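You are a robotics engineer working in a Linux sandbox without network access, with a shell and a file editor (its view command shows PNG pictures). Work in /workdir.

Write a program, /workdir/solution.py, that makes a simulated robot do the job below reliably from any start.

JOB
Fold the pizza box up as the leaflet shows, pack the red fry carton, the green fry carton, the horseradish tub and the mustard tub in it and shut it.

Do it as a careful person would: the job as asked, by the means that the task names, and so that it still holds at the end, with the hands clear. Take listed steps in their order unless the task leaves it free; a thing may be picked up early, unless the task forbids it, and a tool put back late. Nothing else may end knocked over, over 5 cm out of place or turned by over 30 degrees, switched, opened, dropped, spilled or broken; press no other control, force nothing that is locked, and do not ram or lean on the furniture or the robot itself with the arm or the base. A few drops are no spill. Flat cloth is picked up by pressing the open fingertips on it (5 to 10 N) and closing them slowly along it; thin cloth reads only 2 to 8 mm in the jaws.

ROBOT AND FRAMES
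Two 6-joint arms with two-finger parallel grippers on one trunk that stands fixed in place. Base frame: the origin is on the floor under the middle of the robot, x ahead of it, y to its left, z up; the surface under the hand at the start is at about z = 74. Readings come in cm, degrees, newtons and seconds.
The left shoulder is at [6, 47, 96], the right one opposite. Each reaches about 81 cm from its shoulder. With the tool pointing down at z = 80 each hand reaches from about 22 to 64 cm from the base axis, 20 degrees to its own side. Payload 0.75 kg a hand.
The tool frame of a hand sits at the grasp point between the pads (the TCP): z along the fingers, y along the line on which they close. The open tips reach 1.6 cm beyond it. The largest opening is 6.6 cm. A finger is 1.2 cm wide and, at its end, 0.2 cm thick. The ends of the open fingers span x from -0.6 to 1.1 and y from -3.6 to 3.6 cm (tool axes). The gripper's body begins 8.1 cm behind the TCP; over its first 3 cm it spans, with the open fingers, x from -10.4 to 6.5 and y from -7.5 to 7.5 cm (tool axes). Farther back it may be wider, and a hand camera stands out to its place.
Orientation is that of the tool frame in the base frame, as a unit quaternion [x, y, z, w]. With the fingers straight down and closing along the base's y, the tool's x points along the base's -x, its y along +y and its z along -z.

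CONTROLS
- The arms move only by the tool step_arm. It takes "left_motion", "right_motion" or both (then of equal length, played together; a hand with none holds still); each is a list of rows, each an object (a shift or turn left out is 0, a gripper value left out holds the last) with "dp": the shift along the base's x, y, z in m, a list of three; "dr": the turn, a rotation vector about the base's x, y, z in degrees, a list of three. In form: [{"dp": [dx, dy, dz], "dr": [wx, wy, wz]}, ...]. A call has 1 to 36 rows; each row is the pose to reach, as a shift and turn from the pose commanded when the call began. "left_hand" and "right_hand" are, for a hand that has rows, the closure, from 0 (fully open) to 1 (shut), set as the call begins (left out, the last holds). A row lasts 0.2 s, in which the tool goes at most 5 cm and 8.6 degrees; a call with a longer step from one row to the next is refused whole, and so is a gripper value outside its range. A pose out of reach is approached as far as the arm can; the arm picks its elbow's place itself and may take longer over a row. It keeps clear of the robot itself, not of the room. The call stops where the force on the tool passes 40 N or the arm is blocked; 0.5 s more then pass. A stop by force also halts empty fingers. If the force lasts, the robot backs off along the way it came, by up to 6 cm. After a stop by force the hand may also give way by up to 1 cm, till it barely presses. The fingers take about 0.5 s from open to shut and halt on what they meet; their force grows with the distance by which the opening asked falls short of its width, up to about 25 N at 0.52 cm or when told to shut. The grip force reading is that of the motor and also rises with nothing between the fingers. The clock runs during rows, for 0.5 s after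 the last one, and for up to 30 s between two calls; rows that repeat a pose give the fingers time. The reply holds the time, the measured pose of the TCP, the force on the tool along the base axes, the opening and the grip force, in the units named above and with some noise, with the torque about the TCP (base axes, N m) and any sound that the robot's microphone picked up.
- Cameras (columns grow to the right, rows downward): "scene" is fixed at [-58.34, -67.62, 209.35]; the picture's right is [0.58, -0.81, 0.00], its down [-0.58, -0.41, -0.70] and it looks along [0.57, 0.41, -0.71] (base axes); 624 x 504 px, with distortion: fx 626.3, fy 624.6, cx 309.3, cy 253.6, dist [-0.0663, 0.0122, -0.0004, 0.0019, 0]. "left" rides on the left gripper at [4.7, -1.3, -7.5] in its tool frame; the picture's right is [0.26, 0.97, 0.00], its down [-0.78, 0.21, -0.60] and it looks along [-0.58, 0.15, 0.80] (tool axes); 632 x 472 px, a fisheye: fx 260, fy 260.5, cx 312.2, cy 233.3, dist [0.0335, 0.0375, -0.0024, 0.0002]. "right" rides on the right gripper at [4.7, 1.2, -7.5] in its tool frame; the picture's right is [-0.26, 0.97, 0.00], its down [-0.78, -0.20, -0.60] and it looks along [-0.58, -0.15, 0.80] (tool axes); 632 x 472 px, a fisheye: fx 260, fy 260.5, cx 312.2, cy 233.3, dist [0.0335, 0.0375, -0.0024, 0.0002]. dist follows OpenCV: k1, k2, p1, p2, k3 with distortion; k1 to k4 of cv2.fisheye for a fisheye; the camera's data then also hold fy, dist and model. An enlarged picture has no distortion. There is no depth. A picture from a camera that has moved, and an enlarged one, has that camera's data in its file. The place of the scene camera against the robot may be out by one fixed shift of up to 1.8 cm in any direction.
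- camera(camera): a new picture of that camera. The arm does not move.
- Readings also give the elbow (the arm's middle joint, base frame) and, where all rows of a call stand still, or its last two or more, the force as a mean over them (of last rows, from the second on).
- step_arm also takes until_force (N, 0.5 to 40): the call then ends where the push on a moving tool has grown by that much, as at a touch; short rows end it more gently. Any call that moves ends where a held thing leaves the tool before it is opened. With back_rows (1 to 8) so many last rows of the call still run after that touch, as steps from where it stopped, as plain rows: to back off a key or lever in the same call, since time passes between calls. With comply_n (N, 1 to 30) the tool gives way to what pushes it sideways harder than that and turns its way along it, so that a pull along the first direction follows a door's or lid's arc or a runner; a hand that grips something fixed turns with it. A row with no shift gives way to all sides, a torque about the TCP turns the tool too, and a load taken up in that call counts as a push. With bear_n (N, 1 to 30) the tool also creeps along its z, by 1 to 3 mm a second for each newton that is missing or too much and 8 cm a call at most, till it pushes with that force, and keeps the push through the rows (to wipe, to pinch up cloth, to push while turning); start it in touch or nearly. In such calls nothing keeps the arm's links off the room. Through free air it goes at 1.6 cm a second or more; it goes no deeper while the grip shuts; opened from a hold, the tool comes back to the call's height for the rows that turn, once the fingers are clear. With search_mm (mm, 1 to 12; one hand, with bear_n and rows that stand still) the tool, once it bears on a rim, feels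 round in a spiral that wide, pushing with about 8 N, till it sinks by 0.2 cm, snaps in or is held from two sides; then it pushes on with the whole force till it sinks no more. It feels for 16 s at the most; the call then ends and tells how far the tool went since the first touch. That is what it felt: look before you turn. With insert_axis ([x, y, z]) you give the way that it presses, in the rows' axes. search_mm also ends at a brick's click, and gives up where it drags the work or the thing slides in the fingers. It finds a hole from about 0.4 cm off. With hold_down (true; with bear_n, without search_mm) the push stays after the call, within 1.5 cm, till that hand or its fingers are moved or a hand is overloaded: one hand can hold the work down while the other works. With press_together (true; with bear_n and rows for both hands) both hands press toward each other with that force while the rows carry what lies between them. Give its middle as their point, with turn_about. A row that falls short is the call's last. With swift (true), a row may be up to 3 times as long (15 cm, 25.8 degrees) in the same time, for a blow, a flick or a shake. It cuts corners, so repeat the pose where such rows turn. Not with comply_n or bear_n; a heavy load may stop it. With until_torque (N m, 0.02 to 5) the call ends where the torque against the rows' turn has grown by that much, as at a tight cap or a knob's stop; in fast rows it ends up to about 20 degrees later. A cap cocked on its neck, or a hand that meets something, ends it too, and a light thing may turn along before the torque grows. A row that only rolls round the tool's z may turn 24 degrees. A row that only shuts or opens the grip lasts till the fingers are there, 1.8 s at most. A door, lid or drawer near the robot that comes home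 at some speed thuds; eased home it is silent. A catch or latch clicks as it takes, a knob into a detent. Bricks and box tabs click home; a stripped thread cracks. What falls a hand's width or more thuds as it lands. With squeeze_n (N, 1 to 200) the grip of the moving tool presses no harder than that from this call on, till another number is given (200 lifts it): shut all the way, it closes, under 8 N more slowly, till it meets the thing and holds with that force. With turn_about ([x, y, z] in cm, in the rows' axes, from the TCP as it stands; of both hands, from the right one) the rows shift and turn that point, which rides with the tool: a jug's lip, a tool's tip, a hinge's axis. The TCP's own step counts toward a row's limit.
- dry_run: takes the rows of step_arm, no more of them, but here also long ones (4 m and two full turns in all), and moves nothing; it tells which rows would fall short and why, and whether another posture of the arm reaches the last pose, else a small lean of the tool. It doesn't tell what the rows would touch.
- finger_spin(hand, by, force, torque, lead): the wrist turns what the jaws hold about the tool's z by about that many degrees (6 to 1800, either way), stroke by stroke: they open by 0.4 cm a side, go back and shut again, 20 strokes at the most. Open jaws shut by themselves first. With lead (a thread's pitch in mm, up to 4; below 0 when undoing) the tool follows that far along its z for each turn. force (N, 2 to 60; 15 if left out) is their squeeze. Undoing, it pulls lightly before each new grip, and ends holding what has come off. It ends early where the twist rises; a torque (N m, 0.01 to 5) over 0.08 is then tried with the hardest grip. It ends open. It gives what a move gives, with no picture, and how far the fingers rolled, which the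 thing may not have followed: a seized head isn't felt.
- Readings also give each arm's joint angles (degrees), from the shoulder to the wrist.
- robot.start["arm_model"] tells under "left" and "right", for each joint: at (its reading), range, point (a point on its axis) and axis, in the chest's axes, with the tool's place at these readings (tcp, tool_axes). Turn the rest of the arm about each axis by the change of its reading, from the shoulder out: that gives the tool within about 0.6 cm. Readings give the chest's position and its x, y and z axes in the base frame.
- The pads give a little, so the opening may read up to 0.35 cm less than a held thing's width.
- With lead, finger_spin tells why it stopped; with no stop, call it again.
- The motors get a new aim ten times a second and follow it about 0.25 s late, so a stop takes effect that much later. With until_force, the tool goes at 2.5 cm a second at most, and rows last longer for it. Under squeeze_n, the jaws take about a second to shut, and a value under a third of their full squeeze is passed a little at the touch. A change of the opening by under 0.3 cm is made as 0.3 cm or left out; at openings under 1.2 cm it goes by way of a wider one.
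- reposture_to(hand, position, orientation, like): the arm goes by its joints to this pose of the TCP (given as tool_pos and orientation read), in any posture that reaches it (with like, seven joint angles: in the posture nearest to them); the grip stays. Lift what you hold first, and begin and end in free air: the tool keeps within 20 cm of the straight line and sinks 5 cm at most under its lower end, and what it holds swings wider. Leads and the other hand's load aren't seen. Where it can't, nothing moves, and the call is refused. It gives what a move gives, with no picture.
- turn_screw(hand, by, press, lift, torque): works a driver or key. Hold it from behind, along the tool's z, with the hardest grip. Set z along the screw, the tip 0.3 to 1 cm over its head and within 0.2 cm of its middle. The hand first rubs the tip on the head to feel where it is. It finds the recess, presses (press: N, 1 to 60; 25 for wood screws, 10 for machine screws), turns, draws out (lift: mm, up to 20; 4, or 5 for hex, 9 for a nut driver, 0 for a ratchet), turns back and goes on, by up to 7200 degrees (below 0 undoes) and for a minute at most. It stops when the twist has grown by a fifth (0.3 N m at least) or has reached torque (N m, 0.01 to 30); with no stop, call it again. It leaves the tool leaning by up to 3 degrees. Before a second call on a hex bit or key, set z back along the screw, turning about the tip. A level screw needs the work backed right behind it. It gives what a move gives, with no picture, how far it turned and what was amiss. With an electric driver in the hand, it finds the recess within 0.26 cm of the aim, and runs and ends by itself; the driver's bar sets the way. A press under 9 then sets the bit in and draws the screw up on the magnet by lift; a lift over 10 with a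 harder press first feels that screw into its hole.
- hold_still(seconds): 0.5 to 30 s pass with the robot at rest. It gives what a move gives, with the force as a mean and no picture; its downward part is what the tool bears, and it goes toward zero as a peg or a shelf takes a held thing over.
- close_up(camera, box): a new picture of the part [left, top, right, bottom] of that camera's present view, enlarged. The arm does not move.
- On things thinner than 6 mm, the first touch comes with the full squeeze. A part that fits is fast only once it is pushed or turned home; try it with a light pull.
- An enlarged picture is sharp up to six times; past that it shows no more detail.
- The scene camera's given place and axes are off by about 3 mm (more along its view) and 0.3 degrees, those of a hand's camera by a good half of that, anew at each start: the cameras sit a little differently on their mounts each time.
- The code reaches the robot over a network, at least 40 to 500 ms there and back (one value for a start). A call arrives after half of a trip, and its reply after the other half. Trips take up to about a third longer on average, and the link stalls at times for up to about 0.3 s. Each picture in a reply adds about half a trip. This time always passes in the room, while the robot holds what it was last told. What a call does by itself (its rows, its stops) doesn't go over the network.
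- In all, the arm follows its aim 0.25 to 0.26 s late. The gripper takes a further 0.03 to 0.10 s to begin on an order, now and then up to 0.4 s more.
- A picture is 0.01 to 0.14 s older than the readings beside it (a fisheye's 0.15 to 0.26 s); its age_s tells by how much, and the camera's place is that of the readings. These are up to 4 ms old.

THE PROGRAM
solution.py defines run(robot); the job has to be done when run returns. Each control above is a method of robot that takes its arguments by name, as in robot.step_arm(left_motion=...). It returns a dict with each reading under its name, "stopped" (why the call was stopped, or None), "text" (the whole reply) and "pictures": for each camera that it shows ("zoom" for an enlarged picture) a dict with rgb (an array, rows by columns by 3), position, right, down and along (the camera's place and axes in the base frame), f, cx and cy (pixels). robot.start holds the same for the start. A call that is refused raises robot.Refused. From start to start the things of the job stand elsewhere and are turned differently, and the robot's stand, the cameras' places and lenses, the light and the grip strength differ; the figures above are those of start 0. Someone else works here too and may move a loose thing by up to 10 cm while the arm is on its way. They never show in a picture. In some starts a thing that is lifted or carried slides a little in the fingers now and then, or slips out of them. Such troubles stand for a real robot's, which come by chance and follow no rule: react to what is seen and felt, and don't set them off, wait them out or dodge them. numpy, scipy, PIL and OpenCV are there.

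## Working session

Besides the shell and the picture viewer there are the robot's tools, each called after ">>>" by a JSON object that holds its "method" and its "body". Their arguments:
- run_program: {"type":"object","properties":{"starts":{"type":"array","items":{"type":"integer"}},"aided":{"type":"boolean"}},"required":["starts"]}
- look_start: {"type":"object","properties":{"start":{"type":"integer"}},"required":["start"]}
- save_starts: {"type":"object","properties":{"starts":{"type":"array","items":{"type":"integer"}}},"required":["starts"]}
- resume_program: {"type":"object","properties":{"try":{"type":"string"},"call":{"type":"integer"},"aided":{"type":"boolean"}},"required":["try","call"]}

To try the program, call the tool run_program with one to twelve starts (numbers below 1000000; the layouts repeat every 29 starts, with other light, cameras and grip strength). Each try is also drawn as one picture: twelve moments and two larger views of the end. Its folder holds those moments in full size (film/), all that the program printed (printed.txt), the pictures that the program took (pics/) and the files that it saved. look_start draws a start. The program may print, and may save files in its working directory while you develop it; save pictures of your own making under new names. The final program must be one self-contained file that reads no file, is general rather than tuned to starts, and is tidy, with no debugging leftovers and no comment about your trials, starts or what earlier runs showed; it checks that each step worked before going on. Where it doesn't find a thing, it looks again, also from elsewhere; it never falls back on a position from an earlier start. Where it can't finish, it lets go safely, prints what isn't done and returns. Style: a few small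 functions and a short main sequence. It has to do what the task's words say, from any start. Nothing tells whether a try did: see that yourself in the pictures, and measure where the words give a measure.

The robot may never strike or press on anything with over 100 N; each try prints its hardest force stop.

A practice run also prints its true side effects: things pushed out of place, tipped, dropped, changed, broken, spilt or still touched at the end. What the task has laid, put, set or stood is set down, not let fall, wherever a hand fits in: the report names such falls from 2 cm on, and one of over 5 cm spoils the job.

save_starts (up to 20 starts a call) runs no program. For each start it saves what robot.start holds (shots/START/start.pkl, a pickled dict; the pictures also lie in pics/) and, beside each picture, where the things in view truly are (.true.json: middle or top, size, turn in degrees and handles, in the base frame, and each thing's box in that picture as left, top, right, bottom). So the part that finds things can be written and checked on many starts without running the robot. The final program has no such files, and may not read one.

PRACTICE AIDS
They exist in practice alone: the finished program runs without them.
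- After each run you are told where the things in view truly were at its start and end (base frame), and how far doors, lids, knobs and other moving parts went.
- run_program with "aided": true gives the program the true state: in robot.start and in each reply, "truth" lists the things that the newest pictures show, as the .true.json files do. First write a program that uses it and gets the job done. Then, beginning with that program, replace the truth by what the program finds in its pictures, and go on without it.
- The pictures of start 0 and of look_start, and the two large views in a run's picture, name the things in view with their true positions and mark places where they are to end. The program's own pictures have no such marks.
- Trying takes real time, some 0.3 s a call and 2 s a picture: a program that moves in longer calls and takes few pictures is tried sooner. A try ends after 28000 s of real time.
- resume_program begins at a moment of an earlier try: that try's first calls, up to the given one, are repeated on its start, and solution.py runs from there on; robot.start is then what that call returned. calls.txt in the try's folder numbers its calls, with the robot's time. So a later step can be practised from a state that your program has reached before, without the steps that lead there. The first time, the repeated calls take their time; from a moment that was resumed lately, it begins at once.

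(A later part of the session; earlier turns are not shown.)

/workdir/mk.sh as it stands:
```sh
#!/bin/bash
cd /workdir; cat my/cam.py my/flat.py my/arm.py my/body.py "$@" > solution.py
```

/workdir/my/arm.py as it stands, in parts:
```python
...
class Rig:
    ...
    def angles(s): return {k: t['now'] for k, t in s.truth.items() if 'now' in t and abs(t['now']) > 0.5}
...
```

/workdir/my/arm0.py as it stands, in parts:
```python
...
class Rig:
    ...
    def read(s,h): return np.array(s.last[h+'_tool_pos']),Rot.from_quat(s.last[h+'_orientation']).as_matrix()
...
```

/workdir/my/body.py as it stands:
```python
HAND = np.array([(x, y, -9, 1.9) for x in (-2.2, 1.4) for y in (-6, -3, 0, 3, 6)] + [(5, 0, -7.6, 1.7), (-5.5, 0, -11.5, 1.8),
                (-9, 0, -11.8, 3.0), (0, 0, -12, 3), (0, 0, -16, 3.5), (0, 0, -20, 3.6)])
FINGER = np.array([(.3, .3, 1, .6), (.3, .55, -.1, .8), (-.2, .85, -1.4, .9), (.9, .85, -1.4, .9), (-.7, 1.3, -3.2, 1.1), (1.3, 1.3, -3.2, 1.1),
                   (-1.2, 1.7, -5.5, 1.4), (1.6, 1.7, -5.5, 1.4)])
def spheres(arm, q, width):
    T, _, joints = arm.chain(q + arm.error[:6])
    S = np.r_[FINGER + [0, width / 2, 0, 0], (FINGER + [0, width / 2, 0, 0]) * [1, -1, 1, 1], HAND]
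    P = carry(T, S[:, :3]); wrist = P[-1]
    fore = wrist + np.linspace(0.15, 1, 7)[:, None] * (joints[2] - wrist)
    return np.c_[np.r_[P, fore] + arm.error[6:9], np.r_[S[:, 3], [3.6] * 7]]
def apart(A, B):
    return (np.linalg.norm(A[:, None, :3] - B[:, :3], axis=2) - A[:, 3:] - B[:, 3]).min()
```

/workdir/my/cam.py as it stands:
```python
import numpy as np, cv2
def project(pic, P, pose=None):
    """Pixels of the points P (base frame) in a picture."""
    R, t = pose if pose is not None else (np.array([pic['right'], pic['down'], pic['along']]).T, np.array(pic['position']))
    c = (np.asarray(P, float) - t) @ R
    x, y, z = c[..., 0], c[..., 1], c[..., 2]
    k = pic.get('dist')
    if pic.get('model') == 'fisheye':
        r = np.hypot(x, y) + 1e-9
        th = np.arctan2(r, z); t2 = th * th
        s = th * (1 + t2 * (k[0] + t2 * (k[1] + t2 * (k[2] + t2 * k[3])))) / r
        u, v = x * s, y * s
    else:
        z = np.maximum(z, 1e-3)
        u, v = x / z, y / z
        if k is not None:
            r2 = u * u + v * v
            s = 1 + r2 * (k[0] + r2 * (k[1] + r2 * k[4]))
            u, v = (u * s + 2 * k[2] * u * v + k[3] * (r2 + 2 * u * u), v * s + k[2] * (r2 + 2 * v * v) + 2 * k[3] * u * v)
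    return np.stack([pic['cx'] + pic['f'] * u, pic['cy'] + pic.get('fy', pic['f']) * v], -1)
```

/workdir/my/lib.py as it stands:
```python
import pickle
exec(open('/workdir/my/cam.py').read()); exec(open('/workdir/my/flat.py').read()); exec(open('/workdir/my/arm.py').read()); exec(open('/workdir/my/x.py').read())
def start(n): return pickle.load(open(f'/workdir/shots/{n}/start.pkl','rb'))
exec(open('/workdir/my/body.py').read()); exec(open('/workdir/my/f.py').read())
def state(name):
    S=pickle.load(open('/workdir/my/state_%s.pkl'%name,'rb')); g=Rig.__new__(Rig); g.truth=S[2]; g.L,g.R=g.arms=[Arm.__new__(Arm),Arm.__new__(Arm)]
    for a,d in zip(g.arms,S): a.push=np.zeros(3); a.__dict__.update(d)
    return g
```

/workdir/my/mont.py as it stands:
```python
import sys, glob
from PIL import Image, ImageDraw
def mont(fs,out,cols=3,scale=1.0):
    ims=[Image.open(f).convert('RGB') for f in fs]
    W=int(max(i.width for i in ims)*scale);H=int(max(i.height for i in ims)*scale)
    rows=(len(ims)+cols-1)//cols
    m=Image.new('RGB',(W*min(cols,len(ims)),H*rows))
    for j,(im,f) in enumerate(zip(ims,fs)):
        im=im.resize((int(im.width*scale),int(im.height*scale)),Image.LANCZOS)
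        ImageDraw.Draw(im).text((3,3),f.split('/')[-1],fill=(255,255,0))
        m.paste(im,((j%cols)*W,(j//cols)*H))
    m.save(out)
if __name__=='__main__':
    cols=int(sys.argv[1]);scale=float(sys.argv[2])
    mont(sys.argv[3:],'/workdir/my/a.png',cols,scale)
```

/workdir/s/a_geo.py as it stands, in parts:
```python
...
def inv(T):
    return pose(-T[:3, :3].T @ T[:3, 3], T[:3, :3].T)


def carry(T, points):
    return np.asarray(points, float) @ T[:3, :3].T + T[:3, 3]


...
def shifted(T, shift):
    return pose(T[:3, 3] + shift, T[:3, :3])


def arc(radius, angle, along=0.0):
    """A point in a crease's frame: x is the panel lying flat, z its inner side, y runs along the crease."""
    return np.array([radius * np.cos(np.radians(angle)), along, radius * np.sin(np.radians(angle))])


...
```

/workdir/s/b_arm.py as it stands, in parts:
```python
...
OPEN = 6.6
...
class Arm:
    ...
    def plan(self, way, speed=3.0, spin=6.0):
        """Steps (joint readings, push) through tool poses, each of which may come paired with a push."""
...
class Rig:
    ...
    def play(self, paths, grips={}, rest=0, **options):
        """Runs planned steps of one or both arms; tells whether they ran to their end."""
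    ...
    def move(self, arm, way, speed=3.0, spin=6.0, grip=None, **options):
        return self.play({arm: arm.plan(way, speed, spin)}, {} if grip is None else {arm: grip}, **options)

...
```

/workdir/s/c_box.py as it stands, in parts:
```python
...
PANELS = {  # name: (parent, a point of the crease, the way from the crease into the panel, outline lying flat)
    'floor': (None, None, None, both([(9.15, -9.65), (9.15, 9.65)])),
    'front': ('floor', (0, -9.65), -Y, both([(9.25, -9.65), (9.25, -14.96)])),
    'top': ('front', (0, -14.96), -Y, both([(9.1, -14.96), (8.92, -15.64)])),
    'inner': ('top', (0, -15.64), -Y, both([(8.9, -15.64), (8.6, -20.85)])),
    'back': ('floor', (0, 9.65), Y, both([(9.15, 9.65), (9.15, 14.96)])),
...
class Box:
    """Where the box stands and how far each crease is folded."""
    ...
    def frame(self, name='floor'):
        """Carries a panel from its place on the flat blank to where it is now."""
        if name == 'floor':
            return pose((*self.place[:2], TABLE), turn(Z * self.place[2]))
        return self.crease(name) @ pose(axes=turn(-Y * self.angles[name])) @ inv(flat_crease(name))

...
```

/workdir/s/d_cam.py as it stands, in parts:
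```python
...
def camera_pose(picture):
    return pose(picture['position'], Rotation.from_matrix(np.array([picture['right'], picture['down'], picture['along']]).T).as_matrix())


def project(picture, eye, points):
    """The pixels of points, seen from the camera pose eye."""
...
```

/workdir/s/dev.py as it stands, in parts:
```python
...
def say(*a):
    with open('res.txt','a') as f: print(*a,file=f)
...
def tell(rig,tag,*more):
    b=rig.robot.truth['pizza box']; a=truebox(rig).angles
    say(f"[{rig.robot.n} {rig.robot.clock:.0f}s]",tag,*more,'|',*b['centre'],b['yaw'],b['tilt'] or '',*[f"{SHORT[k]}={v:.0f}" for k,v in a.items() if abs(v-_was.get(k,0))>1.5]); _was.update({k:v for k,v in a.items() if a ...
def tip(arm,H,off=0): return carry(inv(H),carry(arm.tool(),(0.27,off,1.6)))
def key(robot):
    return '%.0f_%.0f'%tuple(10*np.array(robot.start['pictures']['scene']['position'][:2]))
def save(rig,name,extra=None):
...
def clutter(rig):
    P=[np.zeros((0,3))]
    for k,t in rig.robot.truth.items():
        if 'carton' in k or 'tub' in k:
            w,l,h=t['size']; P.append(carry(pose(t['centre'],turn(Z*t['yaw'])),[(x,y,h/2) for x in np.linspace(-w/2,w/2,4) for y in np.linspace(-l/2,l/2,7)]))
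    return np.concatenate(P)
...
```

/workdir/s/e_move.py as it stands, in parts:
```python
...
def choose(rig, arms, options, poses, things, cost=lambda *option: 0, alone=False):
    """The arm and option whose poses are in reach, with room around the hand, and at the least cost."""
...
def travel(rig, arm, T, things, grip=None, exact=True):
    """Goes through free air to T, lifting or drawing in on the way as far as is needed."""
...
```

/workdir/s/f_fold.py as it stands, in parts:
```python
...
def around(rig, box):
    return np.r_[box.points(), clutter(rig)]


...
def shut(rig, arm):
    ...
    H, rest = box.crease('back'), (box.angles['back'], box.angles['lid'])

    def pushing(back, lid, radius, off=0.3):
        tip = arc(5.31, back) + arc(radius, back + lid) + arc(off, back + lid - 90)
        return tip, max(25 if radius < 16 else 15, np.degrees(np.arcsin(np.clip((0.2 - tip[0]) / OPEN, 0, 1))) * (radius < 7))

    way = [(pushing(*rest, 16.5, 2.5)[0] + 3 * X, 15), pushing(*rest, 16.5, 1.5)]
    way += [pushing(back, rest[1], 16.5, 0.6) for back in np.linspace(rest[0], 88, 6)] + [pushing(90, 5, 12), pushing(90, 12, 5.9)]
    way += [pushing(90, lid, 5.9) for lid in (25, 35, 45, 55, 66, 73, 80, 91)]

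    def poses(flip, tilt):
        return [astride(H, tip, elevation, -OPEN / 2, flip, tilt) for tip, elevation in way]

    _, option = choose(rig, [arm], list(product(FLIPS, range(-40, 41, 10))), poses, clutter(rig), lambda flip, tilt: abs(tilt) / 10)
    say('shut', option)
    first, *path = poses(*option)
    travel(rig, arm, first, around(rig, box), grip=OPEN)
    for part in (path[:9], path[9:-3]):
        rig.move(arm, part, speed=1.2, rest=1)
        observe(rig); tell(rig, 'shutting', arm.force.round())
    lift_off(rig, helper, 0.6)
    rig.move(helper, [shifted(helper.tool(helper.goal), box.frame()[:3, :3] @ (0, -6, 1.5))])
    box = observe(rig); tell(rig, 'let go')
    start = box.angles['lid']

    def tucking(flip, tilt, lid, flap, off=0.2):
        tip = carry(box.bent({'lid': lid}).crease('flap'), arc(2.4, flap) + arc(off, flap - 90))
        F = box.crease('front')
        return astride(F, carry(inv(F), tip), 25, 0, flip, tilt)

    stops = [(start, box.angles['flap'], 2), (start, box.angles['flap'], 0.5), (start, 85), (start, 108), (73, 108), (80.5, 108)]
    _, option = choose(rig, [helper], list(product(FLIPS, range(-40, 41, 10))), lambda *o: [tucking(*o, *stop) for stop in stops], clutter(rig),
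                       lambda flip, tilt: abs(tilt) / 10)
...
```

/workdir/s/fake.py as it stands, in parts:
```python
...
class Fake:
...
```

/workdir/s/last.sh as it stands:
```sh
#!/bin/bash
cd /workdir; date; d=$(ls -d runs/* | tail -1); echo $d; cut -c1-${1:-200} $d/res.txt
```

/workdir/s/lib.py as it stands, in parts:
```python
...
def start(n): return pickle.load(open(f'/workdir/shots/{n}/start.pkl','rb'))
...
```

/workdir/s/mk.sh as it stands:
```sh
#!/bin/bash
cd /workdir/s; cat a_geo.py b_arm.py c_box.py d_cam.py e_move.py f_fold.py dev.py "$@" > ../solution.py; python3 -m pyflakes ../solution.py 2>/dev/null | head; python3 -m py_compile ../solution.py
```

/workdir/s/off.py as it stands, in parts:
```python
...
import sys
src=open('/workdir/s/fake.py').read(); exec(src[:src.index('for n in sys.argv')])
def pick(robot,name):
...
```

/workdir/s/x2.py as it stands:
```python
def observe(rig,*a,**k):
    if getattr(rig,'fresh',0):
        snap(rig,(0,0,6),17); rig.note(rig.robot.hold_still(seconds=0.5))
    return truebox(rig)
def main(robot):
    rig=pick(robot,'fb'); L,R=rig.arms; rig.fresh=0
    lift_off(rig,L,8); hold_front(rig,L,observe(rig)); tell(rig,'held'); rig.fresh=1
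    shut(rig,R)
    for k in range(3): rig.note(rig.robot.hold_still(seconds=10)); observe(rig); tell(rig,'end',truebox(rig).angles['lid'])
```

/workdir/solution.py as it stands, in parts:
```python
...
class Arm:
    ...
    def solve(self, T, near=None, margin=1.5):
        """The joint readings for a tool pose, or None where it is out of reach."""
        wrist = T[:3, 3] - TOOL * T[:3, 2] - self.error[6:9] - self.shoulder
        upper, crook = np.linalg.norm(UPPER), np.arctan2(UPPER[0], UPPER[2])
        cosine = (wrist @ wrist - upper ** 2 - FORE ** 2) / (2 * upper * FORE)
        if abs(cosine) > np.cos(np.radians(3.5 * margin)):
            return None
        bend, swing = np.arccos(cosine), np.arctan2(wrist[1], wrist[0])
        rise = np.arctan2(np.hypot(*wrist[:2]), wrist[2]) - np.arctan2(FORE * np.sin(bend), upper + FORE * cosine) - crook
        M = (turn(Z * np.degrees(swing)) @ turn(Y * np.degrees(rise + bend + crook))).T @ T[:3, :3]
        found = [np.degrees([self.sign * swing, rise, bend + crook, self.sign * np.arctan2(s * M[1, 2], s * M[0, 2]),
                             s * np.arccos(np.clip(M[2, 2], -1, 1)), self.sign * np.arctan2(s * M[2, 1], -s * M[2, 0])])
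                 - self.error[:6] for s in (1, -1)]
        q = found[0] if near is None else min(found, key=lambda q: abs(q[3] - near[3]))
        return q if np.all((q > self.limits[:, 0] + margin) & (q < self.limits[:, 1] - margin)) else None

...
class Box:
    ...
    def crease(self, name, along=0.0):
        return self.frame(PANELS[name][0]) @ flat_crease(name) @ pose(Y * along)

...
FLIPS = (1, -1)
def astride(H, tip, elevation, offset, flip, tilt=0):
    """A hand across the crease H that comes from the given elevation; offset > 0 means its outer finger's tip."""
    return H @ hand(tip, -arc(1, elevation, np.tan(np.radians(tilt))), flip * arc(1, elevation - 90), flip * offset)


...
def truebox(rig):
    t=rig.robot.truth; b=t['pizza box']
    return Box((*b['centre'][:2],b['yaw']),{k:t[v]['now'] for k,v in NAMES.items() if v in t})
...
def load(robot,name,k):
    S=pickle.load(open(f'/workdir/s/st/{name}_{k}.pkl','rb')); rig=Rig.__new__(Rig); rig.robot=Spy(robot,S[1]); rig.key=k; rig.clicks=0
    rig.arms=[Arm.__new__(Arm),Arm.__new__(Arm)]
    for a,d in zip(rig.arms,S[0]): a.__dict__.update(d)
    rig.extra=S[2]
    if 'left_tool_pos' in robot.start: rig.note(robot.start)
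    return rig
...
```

```bash
cd /workdir/s; cat fake.py; grep -n "" ../runs/069_start10/log.txt | sed -n 12,20p | cut -c1-150; sed -n 224,226p ../runs/069_start10/calls.txt
```

```text
"""Offline stand-in: perfect arm, box that does what is expected."""
import pickle,json,glob,sys
exec(open('/workdir/solution.py').read())
class Fake:
    class Refused(Exception): pass
    def __init__(s,n):
        s.start=pickle.load(open(f'/workdir/shots/{n}/start.pkl','rb')); T={}
        for f in glob.glob(f'/workdir/shots/{n}/pics/*.true.json'):
            for t in json.load(open(f))['things']: T[t['name']]=t
        s.start['truth']=list(T.values()); s.clock=0; s.rig=None
    def reply(s):
        r={'stopped':None,'text':'click','clock':s.clock}
        for a in s.rig.arms:
            q=np.zeros(7); q[JOINTS]=a.goal; r[a.name+'_joint angles']=q; r[a.name+'_wrist_force']=[0,0,0]; r[a.name+'_finger_gap']=a.width
        return r
    def step_arm(s,**k):
        for a in s.rig.arms:
            if a.name+'_hand' in k: a.width=5.9 if k.get('squeeze_n')==11 else OPEN*(1-k[a.name+'_hand'])
            rows=k.get(a.name+'_motion'); P,R=np.zeros(3),np.eye(3)
            for r in rows or []:
                d=np.linalg.norm(np.array(r['dp'])-P)*100; w=np.degrees(np.linalg.norm(Rotation.from_matrix(turn(r['dr'])@R.T).as_rotvec()))
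                if d>5 or w>8.6: print('ROW TOO LONG',d,w)
                P,R=np.array(r['dp']),turn(r['dr'])
            if rows: n=len(rows)
        s.clock+=0.2*n+0.8; return s.reply()
    def hold_still(s,seconds): s.clock+=seconds; return s.reply()
_drag=drag
def drag(rig,arms,goal):
    _drag(rig,arms,goal); b=rig.robot.truth['pizza box']; b['centre']=[*goal[:2],74.1]; b['yaw']=goal[2]
def pry(*a): pass
_begin=begin
def begin(robot):
    rig=_begin(robot); robot.rig=rig; return rig
def dev_calib(rig): pass
def snap(*a,**k): pass
def save(*a,**k): pass
def tell(*a): pass
def check(ok): pass
say=lambda *a: a[0]!='TEXT' and print(*a)
Rig.note=_note
for n in sys.argv[1:]:
    t=time.time(); f=Fake(n)
    try: main(f); print(n,'ok',round(f.clock),'cpu',round(time.time()-t,1))
    except Failed as e:
        import traceback; print(n,'FAILED',e,[(x.name,x.lineno) for x in traceback.extract_tb(e.__traceback__)][2:],[a.goal.round() for a in f.rig.arms])
12:13 529.9 l [37.79 16.03 75.95] e[-0.   0.   0.1  0.2  0.  -0.1] F[-5.  2. 24.] w6.61 | r [ 37.3  -18.5   89.47] e[ 0.1 -0.1  0.1  0.1 -0.2 -0.3] F[
13:14 531.7 l [37.79 16.03 75.95] e[-0.   0.   0.1  0.2  0.  -0.1] F[-5.  2. 23.] w6.61 | r [ 37.37 -18.41  89.41] e[ 0.2  0.   0.1 -0.1 -0.4  0.2] F[
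14:15 539.2 l [37.85 15.98 75.99] e[ 0.  -0.   0.1  0.1 -0.1 -0.2] F[-4.  3. 24.] w6.61 | r [ 37.43 -11.3   89.59] e[ 0.2  0.1  0.3  0.7 -1.  -0. ] F[
15:16 541.3 l [37.85 15.98 75.99] e[ 0.  -0.   0.1  0.1 -0.1 -0.2] F[-4.  3. 23.] w6.61 | r [ 37.32 -13.78  91.11] e[ 0.1 -0.1  0.  -0.2 -0.6 -0.5] F[
16:17 543.1 l [37.85 15.98 75.99] e[ 0.  -0.   0.1  0.1 -0.1 -0.2] F[-3.  2. 23.] w6.61 | r [ 35.92 -12.56  95.  ] e[ 0.3 -0.2 -0.1  0.3 -0.7 -0.6] F[
17:19 544.3 l [37.85 15.98 75.99] e[ 0.  -0.   0.1  0.1 -0.1 -0.3] F[-3.  2. 24.] w6.61 | r [ 35.93 -12.55  95.05] e[ 0.3 -0.2 -0.1  0.3 -0.7 -0.6] F[
18:21 545.6 l [37.85 15.98 75.99] e[ 0.  -0.   0.1  0.1 -0.1 -0.3] F[-3.  2. 24.] w6.61 | r [ 35.93 -12.55  95.05] e[ 0.3 -0.2 -0.1  0.3 -0.7 -0.6] F[
19:22 554.9 l [37.79 16.02 75.92] e[-0.1  0.   0.   0.2  0.  -0.4] F[-2.  1. 24.] w6.61 | r [ 35.45 -24.92  87.35] e[-1.8 -1.7  1.1 -0.9 -0.1  0.9] F[
20:23 555.7 l [37.79 16.02 75.92] e[-0.1  0.   0.   0.2  0.  -0.4] F[-3.  1. 22.] w6.61 | r [ 37.22 -23.11  86.47] e[-0.   0.1  0.2 -0.9  0.   0.8] F[
224 513.5 s step_arm
225 515.7 s step_arm
226 516.7 s step_arm
```

```bash
cd /workdir/s; cat > t.py <<'EOF'
import sys
src=open('/workdir/s/fake.py').read(); exec(src[:src.index('for n in sys.argv')])
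f=Fake(10); f.start={}; rig=load(f,'fb','40_7'); L,R=rig.arms; print(L.limits)
box=truebox(rig); F=box.crease('front')
for el in (15,25,35,45):
  for tilt in (-40,-20,0,20,40):
    out=[]
    for flip in FLIPS:
        T=astride(F,np.array([0,0,8.]),el,0,flip,tilt); q=L.solve(T,margin=-100); out.append(q)
    print(el,tilt,*out)
EOF
sed -i 's/if abs(cosine) > np.cos(np.radians(3.5 \* margin)):/if abs(cosine) > np.cos(np.radians(3.5 * max(margin, 0))):/' ../solution.py; python3 t.py
```

```text
[[-175.  175.]
 [-104.   70.]
 [   2.  178.]
 [-175.  175.]
 [-105.  126.]
 [-175.  175.]]
15 -40 [  9.81  52.81  87.74  55.32 101.01 -50.32] [  9.48  52.12  89.16  54.93 100.79 128.94]
15 -20 [  5.98  43.99 106.94  67.43  85.82 -60.  ] [  5.79  43.44 108.25  67.33  85.64 119.24]
15 0 [  4.77  37.58 124.51  86.67  75.29 -74.7 ] [  4.84  37.24 125.69  86.97  75.25 104.43]
15 20 [  8.6   35.   139.45 114.71  74.03 -93.41] [  9.17  35.01 140.36 115.53  74.41  85.71]
15 40 [  21.6    37.56  149.19  149.9    85.17 -106.3 ] [ 22.97  37.9  149.59 151.28  85.9   73.51]
25 -40 [ 10.99  49.12  88.7   50.92  96.72 -41.96] [ 10.7   48.32  90.13  50.64  96.5  137.41]
25 -20 [  7.71  38.78 108.09  62.52  79.11 -51.6 ] [  7.55  38.12 109.42  62.53  78.9  127.75]
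25 0 [  7.04  30.87 125.86  82.75  65.49 -67.51] [  7.15  30.44 127.05  83.2   65.38 111.66]
25 20 [ 11.34  27.13 140.94 114.85  61.34 -90.76] [ 11.93  27.08 141.86 115.9   61.64  88.28]
25 40 [  24.29   29.74  150.63  153.97   72.09 -110.17] [ 25.61  30.17 151.01 155.39  72.84  69.51]
35 -40 [ 12.7   46.05  88.8   46.02  93.38 -32.94] [ 12.46  45.16  90.24  45.83  93.15 146.54]
35 -20 [ 10.2   34.36 108.22  56.34  73.41 -41.76] [ 10.11  33.6  109.55  56.42  73.16 137.69]
35 0 [ 10.33  25.08 126.    76.47  56.21 -57.85] [ 10.49  24.55 127.19  77.04  56.01 121.38]
35 20 [ 15.25  20.15 141.1  113.57  47.98 -86.64] [ 15.87  20.04 142.02 114.91  48.16  92.25]
35 40 [  28.02   22.58  150.79  159.41   58.26 -115.26] [ 29.27  23.08 151.16 160.9   59.05  64.28]
45 -40 [ 14.87  43.75  88.04  40.64  91.18 -23.39] [ 14.7   42.78  89.47  40.53  90.93 156.21]
45 -20 [ 13.36  30.96 107.3   48.72  69.14 -30.54] [ 13.34  30.12 108.62  48.86  68.85 149.04]
45 0 [ 14.46  20.57 124.94  66.64  48.18 -44.82] [ 14.68  19.96 126.12  67.27  47.85 134.51]
45 20 [ 20.08  14.65 139.92 109.16  34.32 -79.78] [ 20.73  14.49 140.83 110.95  34.36  98.77]
45 40 [  32.48   16.78  149.64  167.35   44.44 -123.21] [ 33.63  17.32 150.03 168.89  45.31  56.2 ]
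```

```bash
cd /workdir/s; ./mk.sh x2.py
```

```text
(no output)
```

>>> {"method": "resume_program", "body": {"try": "069_start10", "call": 242, "aided": true}}

```text
start 10: the program ran to its end; ended at 648 s after 49 calls; force stops 0; side effects: fry box lid is still touched; picture: runs/071_start10/film.png
truly, at the start (base frame, cm): pizza box middle [39.8, 7.1, 74.1], turned 174.0 degrees; red fry carton middle [46.9, -33.6, 75.2], turned -67.0 degrees; pizza box inside top [39.8, 7.0, 74.3], turned 174.0 degrees; green fry carton middle [64.3, -25.5, 75.2], turned -145.0 degrees; horseradish tub middle [37.9, 39.4, 75.3], turned 161.0 degrees; mustard tub middle [61.9, 28.0, 75.3], turned 138.0 degrees; pizza box lid middle [37.2, -16.9, 74.1], turned to 0.0 degrees (shut 90.0, open 0.0); pizza box right lid wing middle [26.4, -16.0, 74.1], turned to 0.0 degrees (shut 90.0, open 0.0); pizza box back wall middle [38.4, -5.1, 74.1], turned to -0.0 degrees (shut 90.0, open 0.0); pizza box right back ear middle [26.7, -3.8, 74.1], turned to 0.0 degrees (shut 90.0, open 0.0); pizza box right front ear middle [29.4, 20.6, 74.1], turned to -0.0 degrees (shut 90.0, open 0.0); pizza box lid flap middle [35.9, -28.1, 74.1], turned to 0.0 degrees (shut 90.0, open 0.0); pizza box right side middle [28.0, 8.4, 74.1], turned to -0.0 degrees (shut 90.0, open 0.0); pizza box left lid wing middle [47.8, -18.4, 74.1], turned to 0.0 degrees (shut 90.0, open 0.0); pizza box front wall middle [41.1, 19.4, 74.1], turned to -0.0 degrees (shut 90.0, open 0.0); pizza box wall top middle [41.5, 22.3, 74.1], turned to -0.0 degrees (shut 90.0, open 0.0)
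truly, at the end (base frame, cm): pizza box middle [36.7, 13.7, 74.1], turned 180.0 degrees; red fry carton middle [46.9, -33.6, 75.2], turned -67.0 degrees; pizza box inside top [36.7, 13.5, 74.3], turned 180.0 degrees; green fry carton middle [64.3, -25.5, 75.2], turned -145.0 degrees; horseradish tub middle [37.9, 39.4, 75.3], turned 161.0 degrees; mustard tub middle [61.9, 28.0, 75.3], turned 138.0 degrees; pizza box lid middle [36.7, 4.5, 87.1], turned to 55.5 degrees (shut 90.0, open 0.0); pizza box wall top middle [36.8, 23.1, 79.5], turned to 81.6 degrees (shut 90.0, open 0.0); pizza box left lid wing middle [45.1, 6.5, 86.6], turned to 97.3 degrees (shut 90.0, open 0.0); pizza box front wall middle [36.8, 23.4, 76.8], turned to 89.5 degrees (shut 90.0, open 0.0); pizza box inner wall middle [36.8, 22.7, 76.9], turned to 97.5 degrees (shut 90.0, open 0.0); pizza box lid flap middle [36.7, 9.9, 96.3], turned to 50.4 degrees (shut 90.0, open 0.0); pizza box right lid wing middle [28.3, 6.6, 86.6], turned to 98.7 degrees (shut 90.0, open 0.0); pizza box left front ear middle [43.0, 23.0, 76.9], turned to 89.6 degrees (shut 90.0, open 0.0); pizza box back wall middle [36.7, 2.6, 76.4], turned to 56.1 degrees (shut 90.0, open 0.0); pizza box left back ear middle [42.9, 4.3, 76.9], turned to 88.4 degrees (shut 90.0, open 0.0)
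truly, parts that move: pizza box lid turns from 90 (shut) to 0 (open) degrees: 0 at the start, -2.3 to 86.6 on the way, 55.5 at the end; pizza box right lid wing turns from 90 (shut) to 0 (open) degrees: 0 at the start, 0 to 98.8 on the way, 98.7 at the end; pizza box back wall turns from 90 (shut) to 0 (open) degrees: -0 at the start, -0 to 90.6 on the way, 56.1 at the end; pizza box right back ear turns from 90 (shut) to 0 (open) degrees: 0 at the start, 0 to 100.1 on the way, 91.6 at the end; pizza box right front ear turns from 90 (shut) to 0 (open) degrees: -0 at the start, -0 to -0 on the way, -0 at the end; pizza box lid flap turns from 90 (shut) to 0 (open) degrees: 0 at the start, -1.6 to 113.4 on the way, 50.4 at the end; pizza box right side turns from 90 (shut) to 0 (open) degrees: -0 at the start, -0 to 90.5 on the way, 90.5 at the end; pizza box left lid wing turns from 90 (shut) to 0 (open) degrees: 0 at the start, 0 to 97.6 on the way, 97.3 at the end
```

```bash
cd /workdir; s/last.sh; d=$(ls -d runs/* | tail -1); python3 my/mont.py 4 0.6 $d/pics/*zoom.png
```

```text
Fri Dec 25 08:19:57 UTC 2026
runs/071_start10
hold front (270, 35, 1)
[5 553s] held | 37.5 14.4 74.1 180.0  front=90 top=81 inner=98 back=33 flap=63 S+=90 W+=99 FE+=90 BE+=100 S-=89 W-=98 FE-=90 BE-=93
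shut (-1, 0)
[14 573s] shutting [-5. -6.  6.] | 37.5 14.4 74.2 180.0  back=91 lid=7
[17 577s] shutting [ -5. -10.   3.] | 37.5 14.4 74.1 180.0  lid=60 BE-=95
[21 581s] let go | 37.4 14.5 74.1 179.0 
tuck (-1, 20)
[28 593s] flap in [-3.  4.  3.] | 37.4 14.4 74.1 179.0  back=86 lid=68 flap=92 BE-=93
[31 598s] lowered [-6.  9. 18.] | 37.5 14.1 74.1 179.0  lid=81 flap=76 BE+=89 BE-=89
[34 601s] tucked | 37.2 14.1 74.1 179.0  back=89 flap=64
[37 609s] pressed [-3. -5. 12.] | 37.2 14.0 74.1 179.0  back=90 lid=87 flap=34 BE+=92 BE-=92
[40 612s] left | 36.7 13.7 74.1 180.0  back=57 lid=56 flap=50 BE-=88
[43 624s] end 55.5 | 36.7 13.7 74.1 180.0 
[46 636s] end 55.5 | 36.7 13.7 74.1 180.0 
[49 648s] end 55.5 | 36.7 13.7 74.1 180.0 
```

View /workdir/my/a.png

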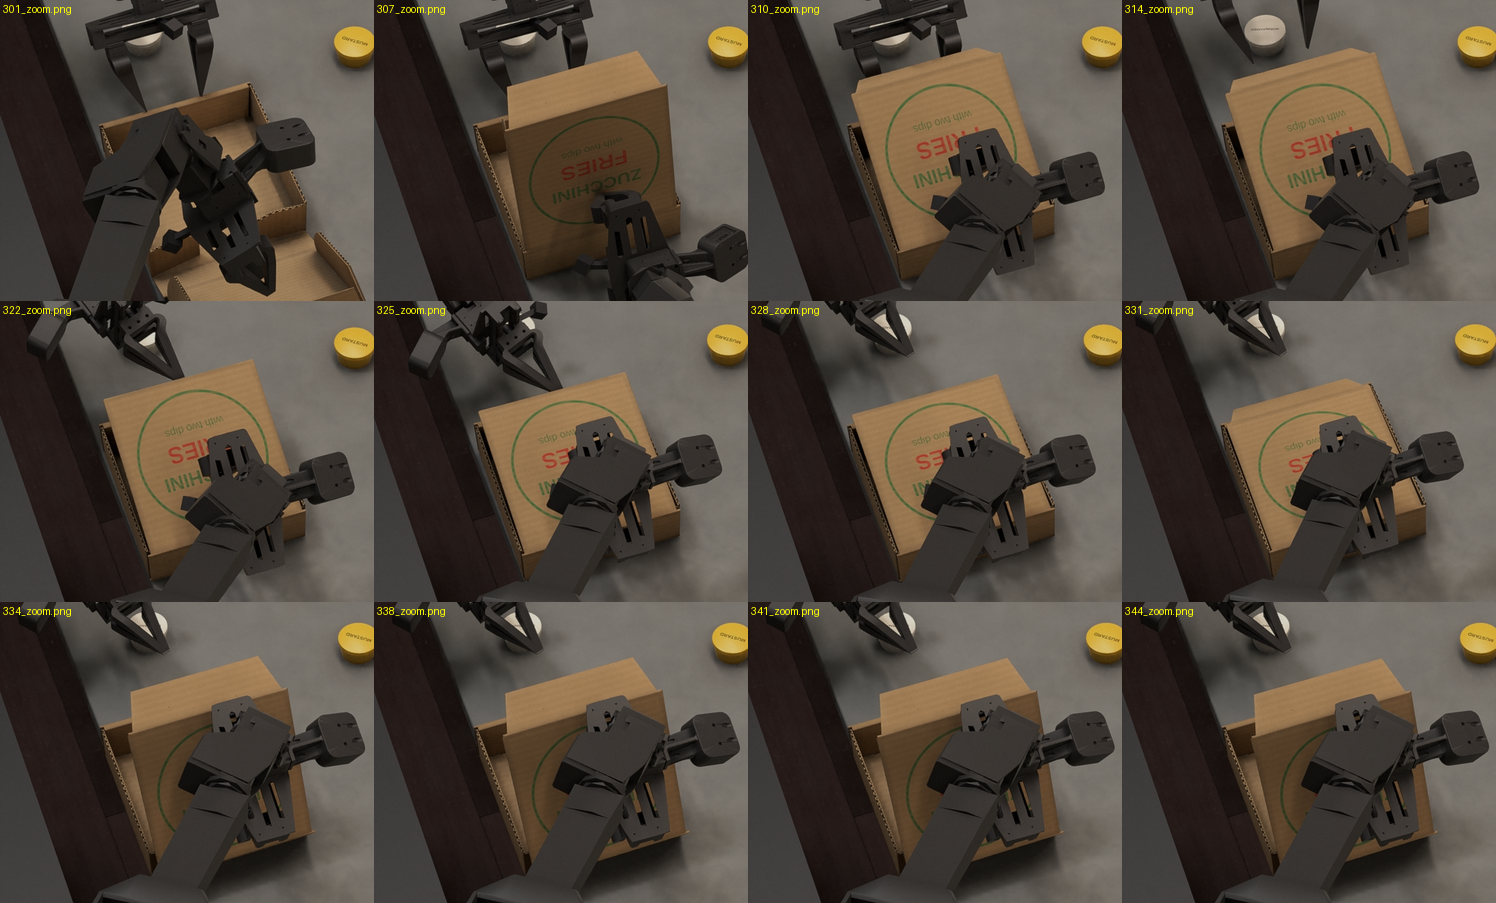

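```bash
cd /workdir/s; python3 - <<'EOF'
s=open('f_fold.py').read()
a=s.index("    start = box.angles['lid']\n")
s=s[:a]+'''    F, C = box.crease('front'), box.crease('flap')
    touch = carry(inv(F) @ C, arc(3.7, box.angles['flap']))
    stops = [touch + (2, 0, 0.7), touch + (0.5, 0, 0.2)] + [np.array([-19.3, 0, 5.31]) + arc(radius, angle) for radius, angle in (
        (17.0, np.degrees(np.arctan2(touch[2] - 5.31, touch[0] + 19.3)) - 0.5), (17.0, 4), (17.1, 1.2), (17.9, 2.2), (20, 4), (25, 9))]

    def tucking(flip, tilt):
        return [astride(F, tip, 25, 0, flip, tilt) for tip in stops]

    _, option = choose(rig, [helper], list(product(FLIPS, range(-40, 41, 10))), tucking, clutter(rig), lambda flip, tilt: abs(tilt) / 10)
    say('tuck', option)
    first, *tuck = tucking(*option)
    travel(rig, helper, first, around(rig, box), grip=0)
    rig.move(helper, tuck[:2], speed=0.5, rest=2)
    observe(rig); tell(rig, 'flap in', helper.force.round())
    rig.play({helper: helper.plan(tuck[2:4], 0.5), arm: arm.plan(path[-3:-2], 0.15)}, rest=2)
    observe(rig); tell(rig, 'lowered', helper.force.round())
    rig.play({helper: helper.plan(tuck[4:5], 0.2), arm: arm.plan([(path[-2], -3 * Z)], 0.2)}, rest=2)
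    observe(rig); tell(rig, 'deeper', helper.force.round())
    rig.move(helper, tuck[5:], speed=1)
    observe(rig); tell(rig, 'tucked')
    rig.move(arm, [(path[-1], -8 * Z)], speed=0.4, rest=25)
    observe(rig); tell(rig, 'pressed', arm.force.round())
    rig.move(arm, [shifted(path[-1], H[:3, :3] @ shift) for shift in ((0.3, 0, 0.5), (5, 0, 10))])
    observe(rig); tell(rig, 'left')
'''
s=s.replace("for lid in (25, 35, 45, 55, 66, 73, 80, 91)]","for lid in (25, 35, 45, 55, 72, 83, 89, 94)]").replace("np.clip((0.2 - tip[0]) / OPEN","np.clip((0.0 - tip[0]) / OPEN")
open('f_fold.py','w').write(s)
EOF
./mk.sh x2.py
```

```text
(no output)
```

>>> {"method": "resume_program", "body": {"try": "069_start10", "call": 242, "aided": true}}

```text
start 10: the program ran to its end; ended at 648 s after 49 calls; force stops 0; side effects: none; picture: runs/072_start10/film.png
truly, at the start (base frame, cm): pizza box middle [39.8, 7.1, 74.1], turned 174.0 degrees; red fry carton middle [46.9, -33.6, 75.2], turned -67.0 degrees; pizza box inside top [39.8, 7.0, 74.3], turned 174.0 degrees; green fry carton middle [64.3, -25.5, 75.2], turned -145.0 degrees; horseradish tub middle [37.9, 39.4, 75.3], turned 161.0 degrees; mustard tub middle [61.9, 28.0, 75.3], turned 138.0 degrees; pizza box lid middle [37.2, -16.9, 74.1], turned to 0.0 degrees (shut 90.0, open 0.0); pizza box right lid wing middle [26.4, -16.0, 74.1], turned to 0.0 degrees (shut 90.0, open 0.0); pizza box back wall middle [38.4, -5.1, 74.1], turned to -0.0 degrees (shut 90.0, open 0.0); pizza box right back ear middle [26.7, -3.8, 74.1], turned to 0.0 degrees (shut 90.0, open 0.0); pizza box right front ear middle [29.4, 20.6, 74.1], turned to -0.0 degrees (shut 90.0, open 0.0); pizza box lid flap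 middle [35.9, -28.1, 74.1], turned to 0.0 degrees (shut 90.0, open 0.0); pizza box right side middle [28.0, 8.4, 74.1], turned to -0.0 degrees (shut 90.0, open 0.0); pizza box left lid wing middle [47.8, -18.4, 74.1], turned to 0.0 degrees (shut 90.0, open 0.0); pizza box front wall middle [41.1, 19.4, 74.1], turned to -0.0 degrees (shut 90.0, open 0.0); pizza box wall top middle [41.5, 22.3, 74.1], turned to -0.0 degrees (shut 90.0, open 0.0)
truly, at the end (base frame, cm): pizza box middle [37.2, 13.9, 74.1], turned 179.0 degrees; red fry carton middle [46.9, -33.6, 75.2], turned -67.0 degrees; pizza box inside top [37.2, 13.7, 74.3], turned 179.0 degrees; green fry carton middle [64.3, -25.5, 75.2], turned -145.0 degrees; horseradish tub middle [37.9, 39.4, 75.3], turned 161.0 degrees; mustard tub middle [61.9, 28.0, 75.3], turned 138.0 degrees; pizza box wall top middle [37.4, 23.2, 79.5], turned to 81.5 degrees (shut 90.0, open 0.0); pizza box front wall middle [37.4, 23.6, 76.8], turned to 89.5 degrees (shut 90.0, open 0.0); pizza box inner wall middle [37.4, 22.9, 76.9], turned to 97.7 degrees (shut 90.0, open 0.0); pizza box lid flap middle [37.3, 22.4, 76.6], turned to 85.6 degrees (shut 90.0, open 0.0); pizza box left front ear middle [43.6, 23.1, 76.8], turned to 89.6 degrees (shut 90.0, open 0.0); pizza box back wall middle [37.1, 4.1, 76.8], turned to 87.8 degrees (shut 90.0, open 0.0); pizza box left back ear middle [43.3, 4.5, 76.8], turned to 90.3 degrees (shut 90.0, open 0.0); pizza box right back ear middle [30.9, 4.7, 76.8], turned to 90.6 degrees (shut 90.0, open 0.0); pizza box lid middle [37.2, 13.2, 79.1], turned to 94.2 degrees (shut 90.0, open 0.0); pizza box left side middle [46.4, 13.8, 76.8], turned to 89.6 degrees (shut 90.0, open 0.0)
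truly, parts that move: pizza box lid turns from 90 (shut) to 0 (open) degrees: 0 at the start, -0.8 to 94.2 on the way, 94.2 at the end; pizza box right lid wing turns from 90 (shut) to 0 (open) degrees: 0 at the start, 0 to 98.8 on the way, 98.8 at the end; pizza box back wall turns from 90 (shut) to 0 (open) degrees: -0 at the start, -0 to 90.7 on the way, 87.8 at the end; pizza box right back ear turns from 90 (shut) to 0 (open) degrees: 0 at the start, 0 to 100.1 on the way, 90.6 at the end; pizza box right front ear turns from 90 (shut) to 0 (open) degrees: -0 at the start, -0 to -0 on the way, -0 at the end; pizza box lid flap turns from 90 (shut) to 0 (open) degrees: 0 at the start, 0 to 111.2 on the way, 85.6 at the end; pizza box right side turns from 90 (shut) to 0 (open) degrees: -0 at the start, -0 to 90.5 on the way, 90.5 at the end; pizza box left lid wing turns from 90 (shut) to 0 (open) degrees: 0 at the start, 0 to 97.6 on the way, 97.4 at the end
```

```bash
cd /workdir; s/last.sh; d=$(ls -d runs/* | tail -1); python3 my/mont.py 4 0.6 $(ls $d/pics/*zoom.png | tail -n +4 | head -8)
```

```text
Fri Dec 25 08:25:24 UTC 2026
runs/072_start10
hold front (270, 35, 1)
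[4 552s] held | 37.5 14.4 74.1 180.0  front=90 top=81 inner=98 back=33 flap=63 S+=90 W+=99 FE+=90 BE+=100 S-=89 W-=98 FE-=90 BE-=93
shut (-1, 0)
[13 572s] shutting [-5. -7.  4.] | 37.6 14.4 74.2 180.0  back=91 lid=7
[16 576s] shutting [ -6. -10.   4.] | 37.6 14.4 74.1 180.0  lid=66 BE-=96
[20 580s] let go | 37.5 14.5 74.1 179.0  flap=61
tuck (1, 0)
[25 591s] flap in [-3.  5.  3.] | 37.4 14.4 74.1 179.0  lid=69 flap=111 BE-=93
[28 595s] lowered [-3.  2.  3.] | 37.4 14.3 74.1 179.0  back=87 lid=82 flap=109 BE+=94
[31 598s] deeper [ 4. -2. -7.] | 37.4 14.0 74.1 179.0  lid=93 flap=87 BE+=91 BE-=91
[34 602s] tucked | 37.4 14.0 74.1 179.0 
[37 609s] pressed [-4. -8. 13.] | 37.4 14.0 74.1 179.0  back=89
[40 612s] left | 37.2 13.9 74.1 179.0 
[43 624s] end 94.2 | 37.2 13.9 74.1 179.0 
[46 636s] end 94.2 | 37.2 13.9 74.1 179.0 
[49 648s] end 94.2 | 37.2 13.9 74.1 179.0 
```

View /workdir/my/a.png

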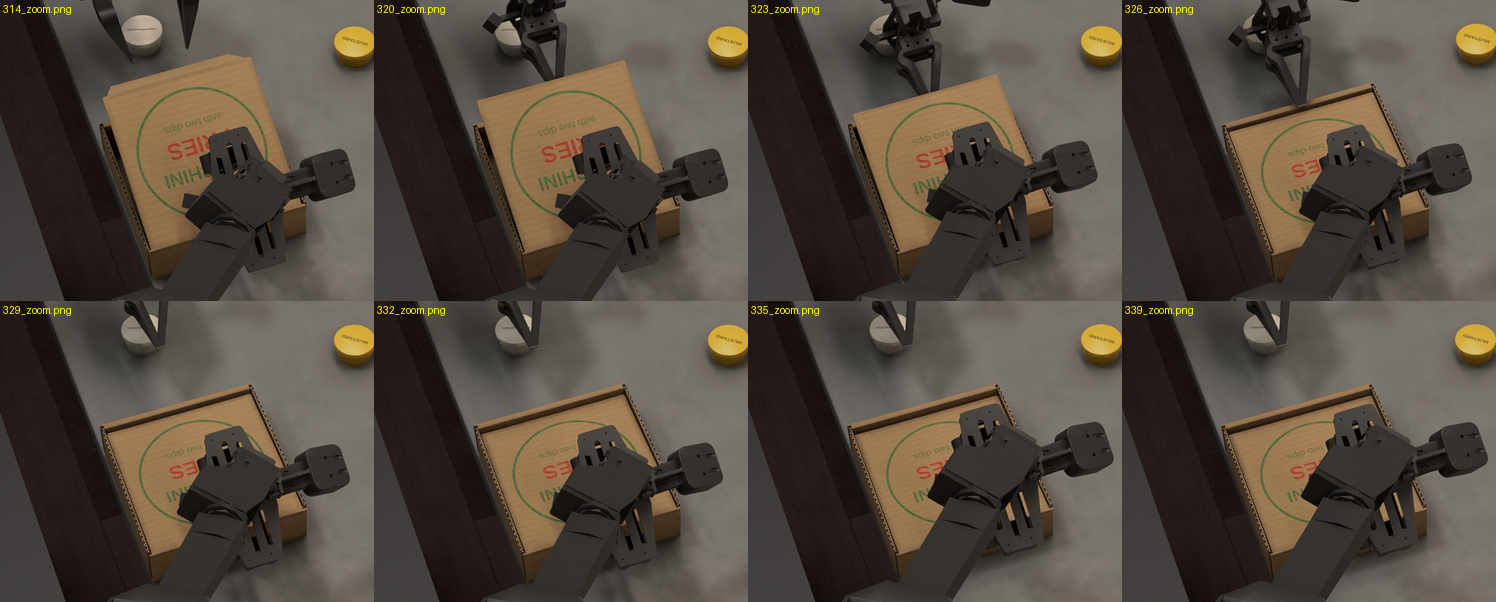

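```bash
cd /workdir/s; cat lib.py; cat > t.py <<'EOF'
exec(open('/workdir/s/lib.py').read())
import json,glob,pickle
def truth(n):
    T={}
    for f in glob.glob(f'/workdir/shots/{n}/pics/*.true.json'):
        for t in json.load(open(f))['things']: T[t['name']]=t
    return T
ims=[]
for n in range(29):
    S=pickle.load(open(f'/workdir/shots/{n}/start.pkl','rb')); p=S['pictures']['scene']; T=truth(n)
    s=2.7
    xs=95-np.arange(int(85*s))/s; ys=70-np.arange(int(135*s))/s
    G=np.stack(np.broadcast_arrays(xs[:,None],ys[None],74.),-1)
    uv=project(p,camera_pose(p),G).astype(np.float32)
    im=cv2.remap(p['rgb'],uv[...,0],uv[...,1],cv2.INTER_LINEAR)[...,::-1].copy()
    b=T['pizza box']; goal=(38,13,180) if abs(b['yaw'])>90 else (38,-13,0)
    B=Box(goal).frame()
    for k,v in PANELS.items():
        P=carry(B,[(x,y,0) for x,y in v[3]]); cv2.polylines(im,[np.c_[(70-P[:,1])*s,(95-P[:,0])*s].round().astype(np.int32)],True,(255,255,0),1)
    cv2.putText(im,str(n),(3,16),0,0.6,(0,255,255),2); ims.append(im)
    print(n,np.round(p['position']),round(p['f']),p['rgb'].shape[:2],b['centre'][:2],b['yaw'],*[(k[:3],*np.round(t['centre'][:2]).astype(int).tolist(),*([int(t['yaw'])%180] if 'cart' in k else [])) for k,t in sorted(T.items()) if 'carton' in k or 'tub' in k])
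ims.append(ims[0]*0)
cv2.imwrite('/workdir/my/a.png',np.vstack([np.hstack(ims[i:i+5]) for i in range(0,30,5)]))
EOF
python3 t.py
```

```text
import pickle,time,json,glob
for f in ('a_geo','b_arm','c_box','d_cam','e_move'): exec(open(f'/workdir/s/{f}.py').read())
np.set_printoptions(precision=2,suppress=True,linewidth=200)
def start(n): return pickle.load(open(f'/workdir/shots/{n}/start.pkl','rb'))
def things(n):
    T={}
    for f in glob.glob(f'/workdir/shots/{n}/pics/*.true.json'):
        for t in json.load(open(f))['things']: T[t['name']]=t
    return T
0 [-58. -68. 209.] 626 (504, 624) [44.7, 14.6] 149.0 ('gre', 44, -29, 18) ('hor', 47, 41) ('mus', 34, 42) ('red', 32, -29, 170)
1 [-13. -71. 182.] 626 (504, 624) [48.9, 13.9] 177.0 ('gre', 58, -34, 126) ('hor', 42, 43) ('mus', 66, 35) ('red', 39, -29, 73)
2 [ -9. 118. 155.] 626 (504, 624) [43.4, 19.7] 178.0 ('gre', 55, -21, 137) ('hor', 57, 52) ('mus', 25, 51) ('red', 30, -24, 162)
3 [ -0. -99. 155.] 626 (504, 624) [37.3, 16.7] 163.0 ('gre', 71, -26, 141) ('hor', 70, 35) ('mus', 58, 44) ('red', 33, -28, 168)
4 [ 16. -68. 145.] 519 (504, 624) [44.5, 11.0] -175.0 ('gre', 68, -24, 16) ('hor', 58, 37) ('mus', 39, 39) ('red', 39, -39, 167)
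5 [ 21.  78. 134.] 501 (504, 624) [41.1, 10.1] -168.0 ('gre', 68, -22, 116) ('hor', 34, 36) ('mus', 48, 41) ('red', 52, -34, 151)
6 [ 12. -36. 168.] 450 (504, 624) [48.3, 23.5] 151.0 ('gre', 74, -22, 45) ('hor', 29, 42) ('mus', 40, 50) ('red', 34, -25, 12)
7 [ -9. 123. 199.] 626 (504, 624) [41.7, 9.4] 177.0 ('gre', 74, -26, 36) ('hor', 43, 45) ('mus', 56, 46) ('red', 42, -35, 66)
8 [ 22.  86. 150.] 452 (504, 624) [46.5, 8.8] -13.0 ('gre', 67, -24, 106) ('hor', 33, 39) ('mus', 46, 54) ('red', 40, -25, 145)
9 [ 33.  68. 160.] 455 (504, 624) [42.6, 8.4] -165.0 ('gre', 66, -32, 50) ('hor', 34, 38) ('mus', 56, 41) ('red', 46, -34, 81)
10 [ 11. -94. 222.] 626 (504, 624) [39.8, 7.1] 174.0 ('gre', 64, -26, 35) ('hor', 38, 39) ('mus', 62, 28) ('red', 47, -34, 113)
11 [-57. 154. 215.] 626 (504, 624) [44.0, 13.5] 177.0 ('gre', 70, -30, 129) ('hor', 41, 46) ('mus', 53, 41) ('red', 42, -33, 29)
12 [ 21. -67. 134.] 532 (504, 624) [32.7, 16.4] -169.0 ('gre', 52, -22, 24) ('hor', 44, 47) ('mus', 32, 44) ('red', 29, -25, 24)
13 [ 18.  84. 196.] 622 (504, 624) [46.8, 12.1] 171.0 ('gre', 69, -29, 73) ('hor', 47, 41) ('mus', 64, 49) ('red', 44, -29, 83)
14 [  0.  83. 187.] 598 (504, 624) [39.5, 9.2] 158.0 ('gre', 54, -30, 58) ('hor', 32, 38) ('mus', 39, 46) ('red', 39, -32, 99)
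15 [ 23. 106. 157.] 626 (504, 624) [45.3, 11.2] -170.0 ('gre', 70, -31, 176) ('hor', 60, 32) ('mus', 73, 38) ('red', 52, -33, 28)
16 [-15. -93. 211.] 626 (504, 624) [47.6, 21.5] -170.0 ('gre', 64, -26, 88) ('hor', 44, 48) ('mus', 60, 47) ('red', 39, -32, 160)
17 [  9. -77. 187.] 590 (504, 624) [47.1, 7.2] 179.0 ('gre', 53, -43, 58) ('hor', 57, 33) ('mus', 71, 20) ('red', 38, -43, 122)
18 [ 35.  68. 166.] 419 (504, 624) [49.1, 20.7] 165.0 ('gre', 59, -28, 139) ('hor', 48, 50) ('mus', 35, 41) ('red', 45, -30, 64)
19 [ 48.  72. 157.] 454 (504, 624) [48.8, 16.5] 164.0 ('gre', 64, -32, 50) ('hor', 40, 39) ('mus', 66, 42) ('red', 49, -32, 85)
20 [  8.  78. 144.] 528 (504, 624) [44.0, 14.4] 145.0 ('gre', 73, -28, 33) ('hor', 61, 46) ('mus', 43, 40) ('red', 41, -31, 179)
21 [ 28. -75. 146.] 511 (504, 624) [47.3, 10.6] -172.0 ('gre', 75, -35, 176) ('hor', 34, 37) ('mus', 63, 39) ('red', 46, -32, 116)
22 [-34. -93. 202.] 626 (504, 624) [50.5, -3.0] 6.0 ('gre', 60, -28, 72) ('hor', 29, 39) ('mus', 66, 38) ('red', 39, -33, 45)
23 [ -9. 110. 155.] 626 (504, 624) [46.6, 18.5] -173.0 ('gre', 48, -28, 21) ('hor', 34, 41) ('mus', 42, 50) ('red', 34, -27, 51)
24 [   9. -131.  196.] 626 (504, 624) [39.2, 9.2] 168.0 ('gre', 67, -33, 164) ('hor', 52, 45) ('mus', 33, 44) ('red', 40, -35, 102)
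25 [ -6. -73. 177.] 626 (504, 624) [49.3, 20.1] 177.0 ('gre', 60, -26, 2) ('hor', 38, 51) ('mus', 55, 48) ('red', 36, -28, 134)
26 [-18. 132. 202.] 626 (504, 624) [50.2, 28.3] 168.0 ('gre', 60, -26, 65) ('hor', 33, 38) ('mus', 34, 55) ('red', 41, -24, 143)
27 [ 36. -69. 144.] 452 (504, 624) [41.7, 13.2] 170.0 ('gre', 64, -29, 95) ('hor', 49, 40) ('mus', 58, 46) ('red', 44, -33, 76)
28 [-12.  87. 222.] 626 (504, 624) [47.3, 15.4] -177.0 ('gre', 64, -30, 49) ('hor', 46, 42) ('mus', 73, 40) ('red', 34, -26, 4)
```

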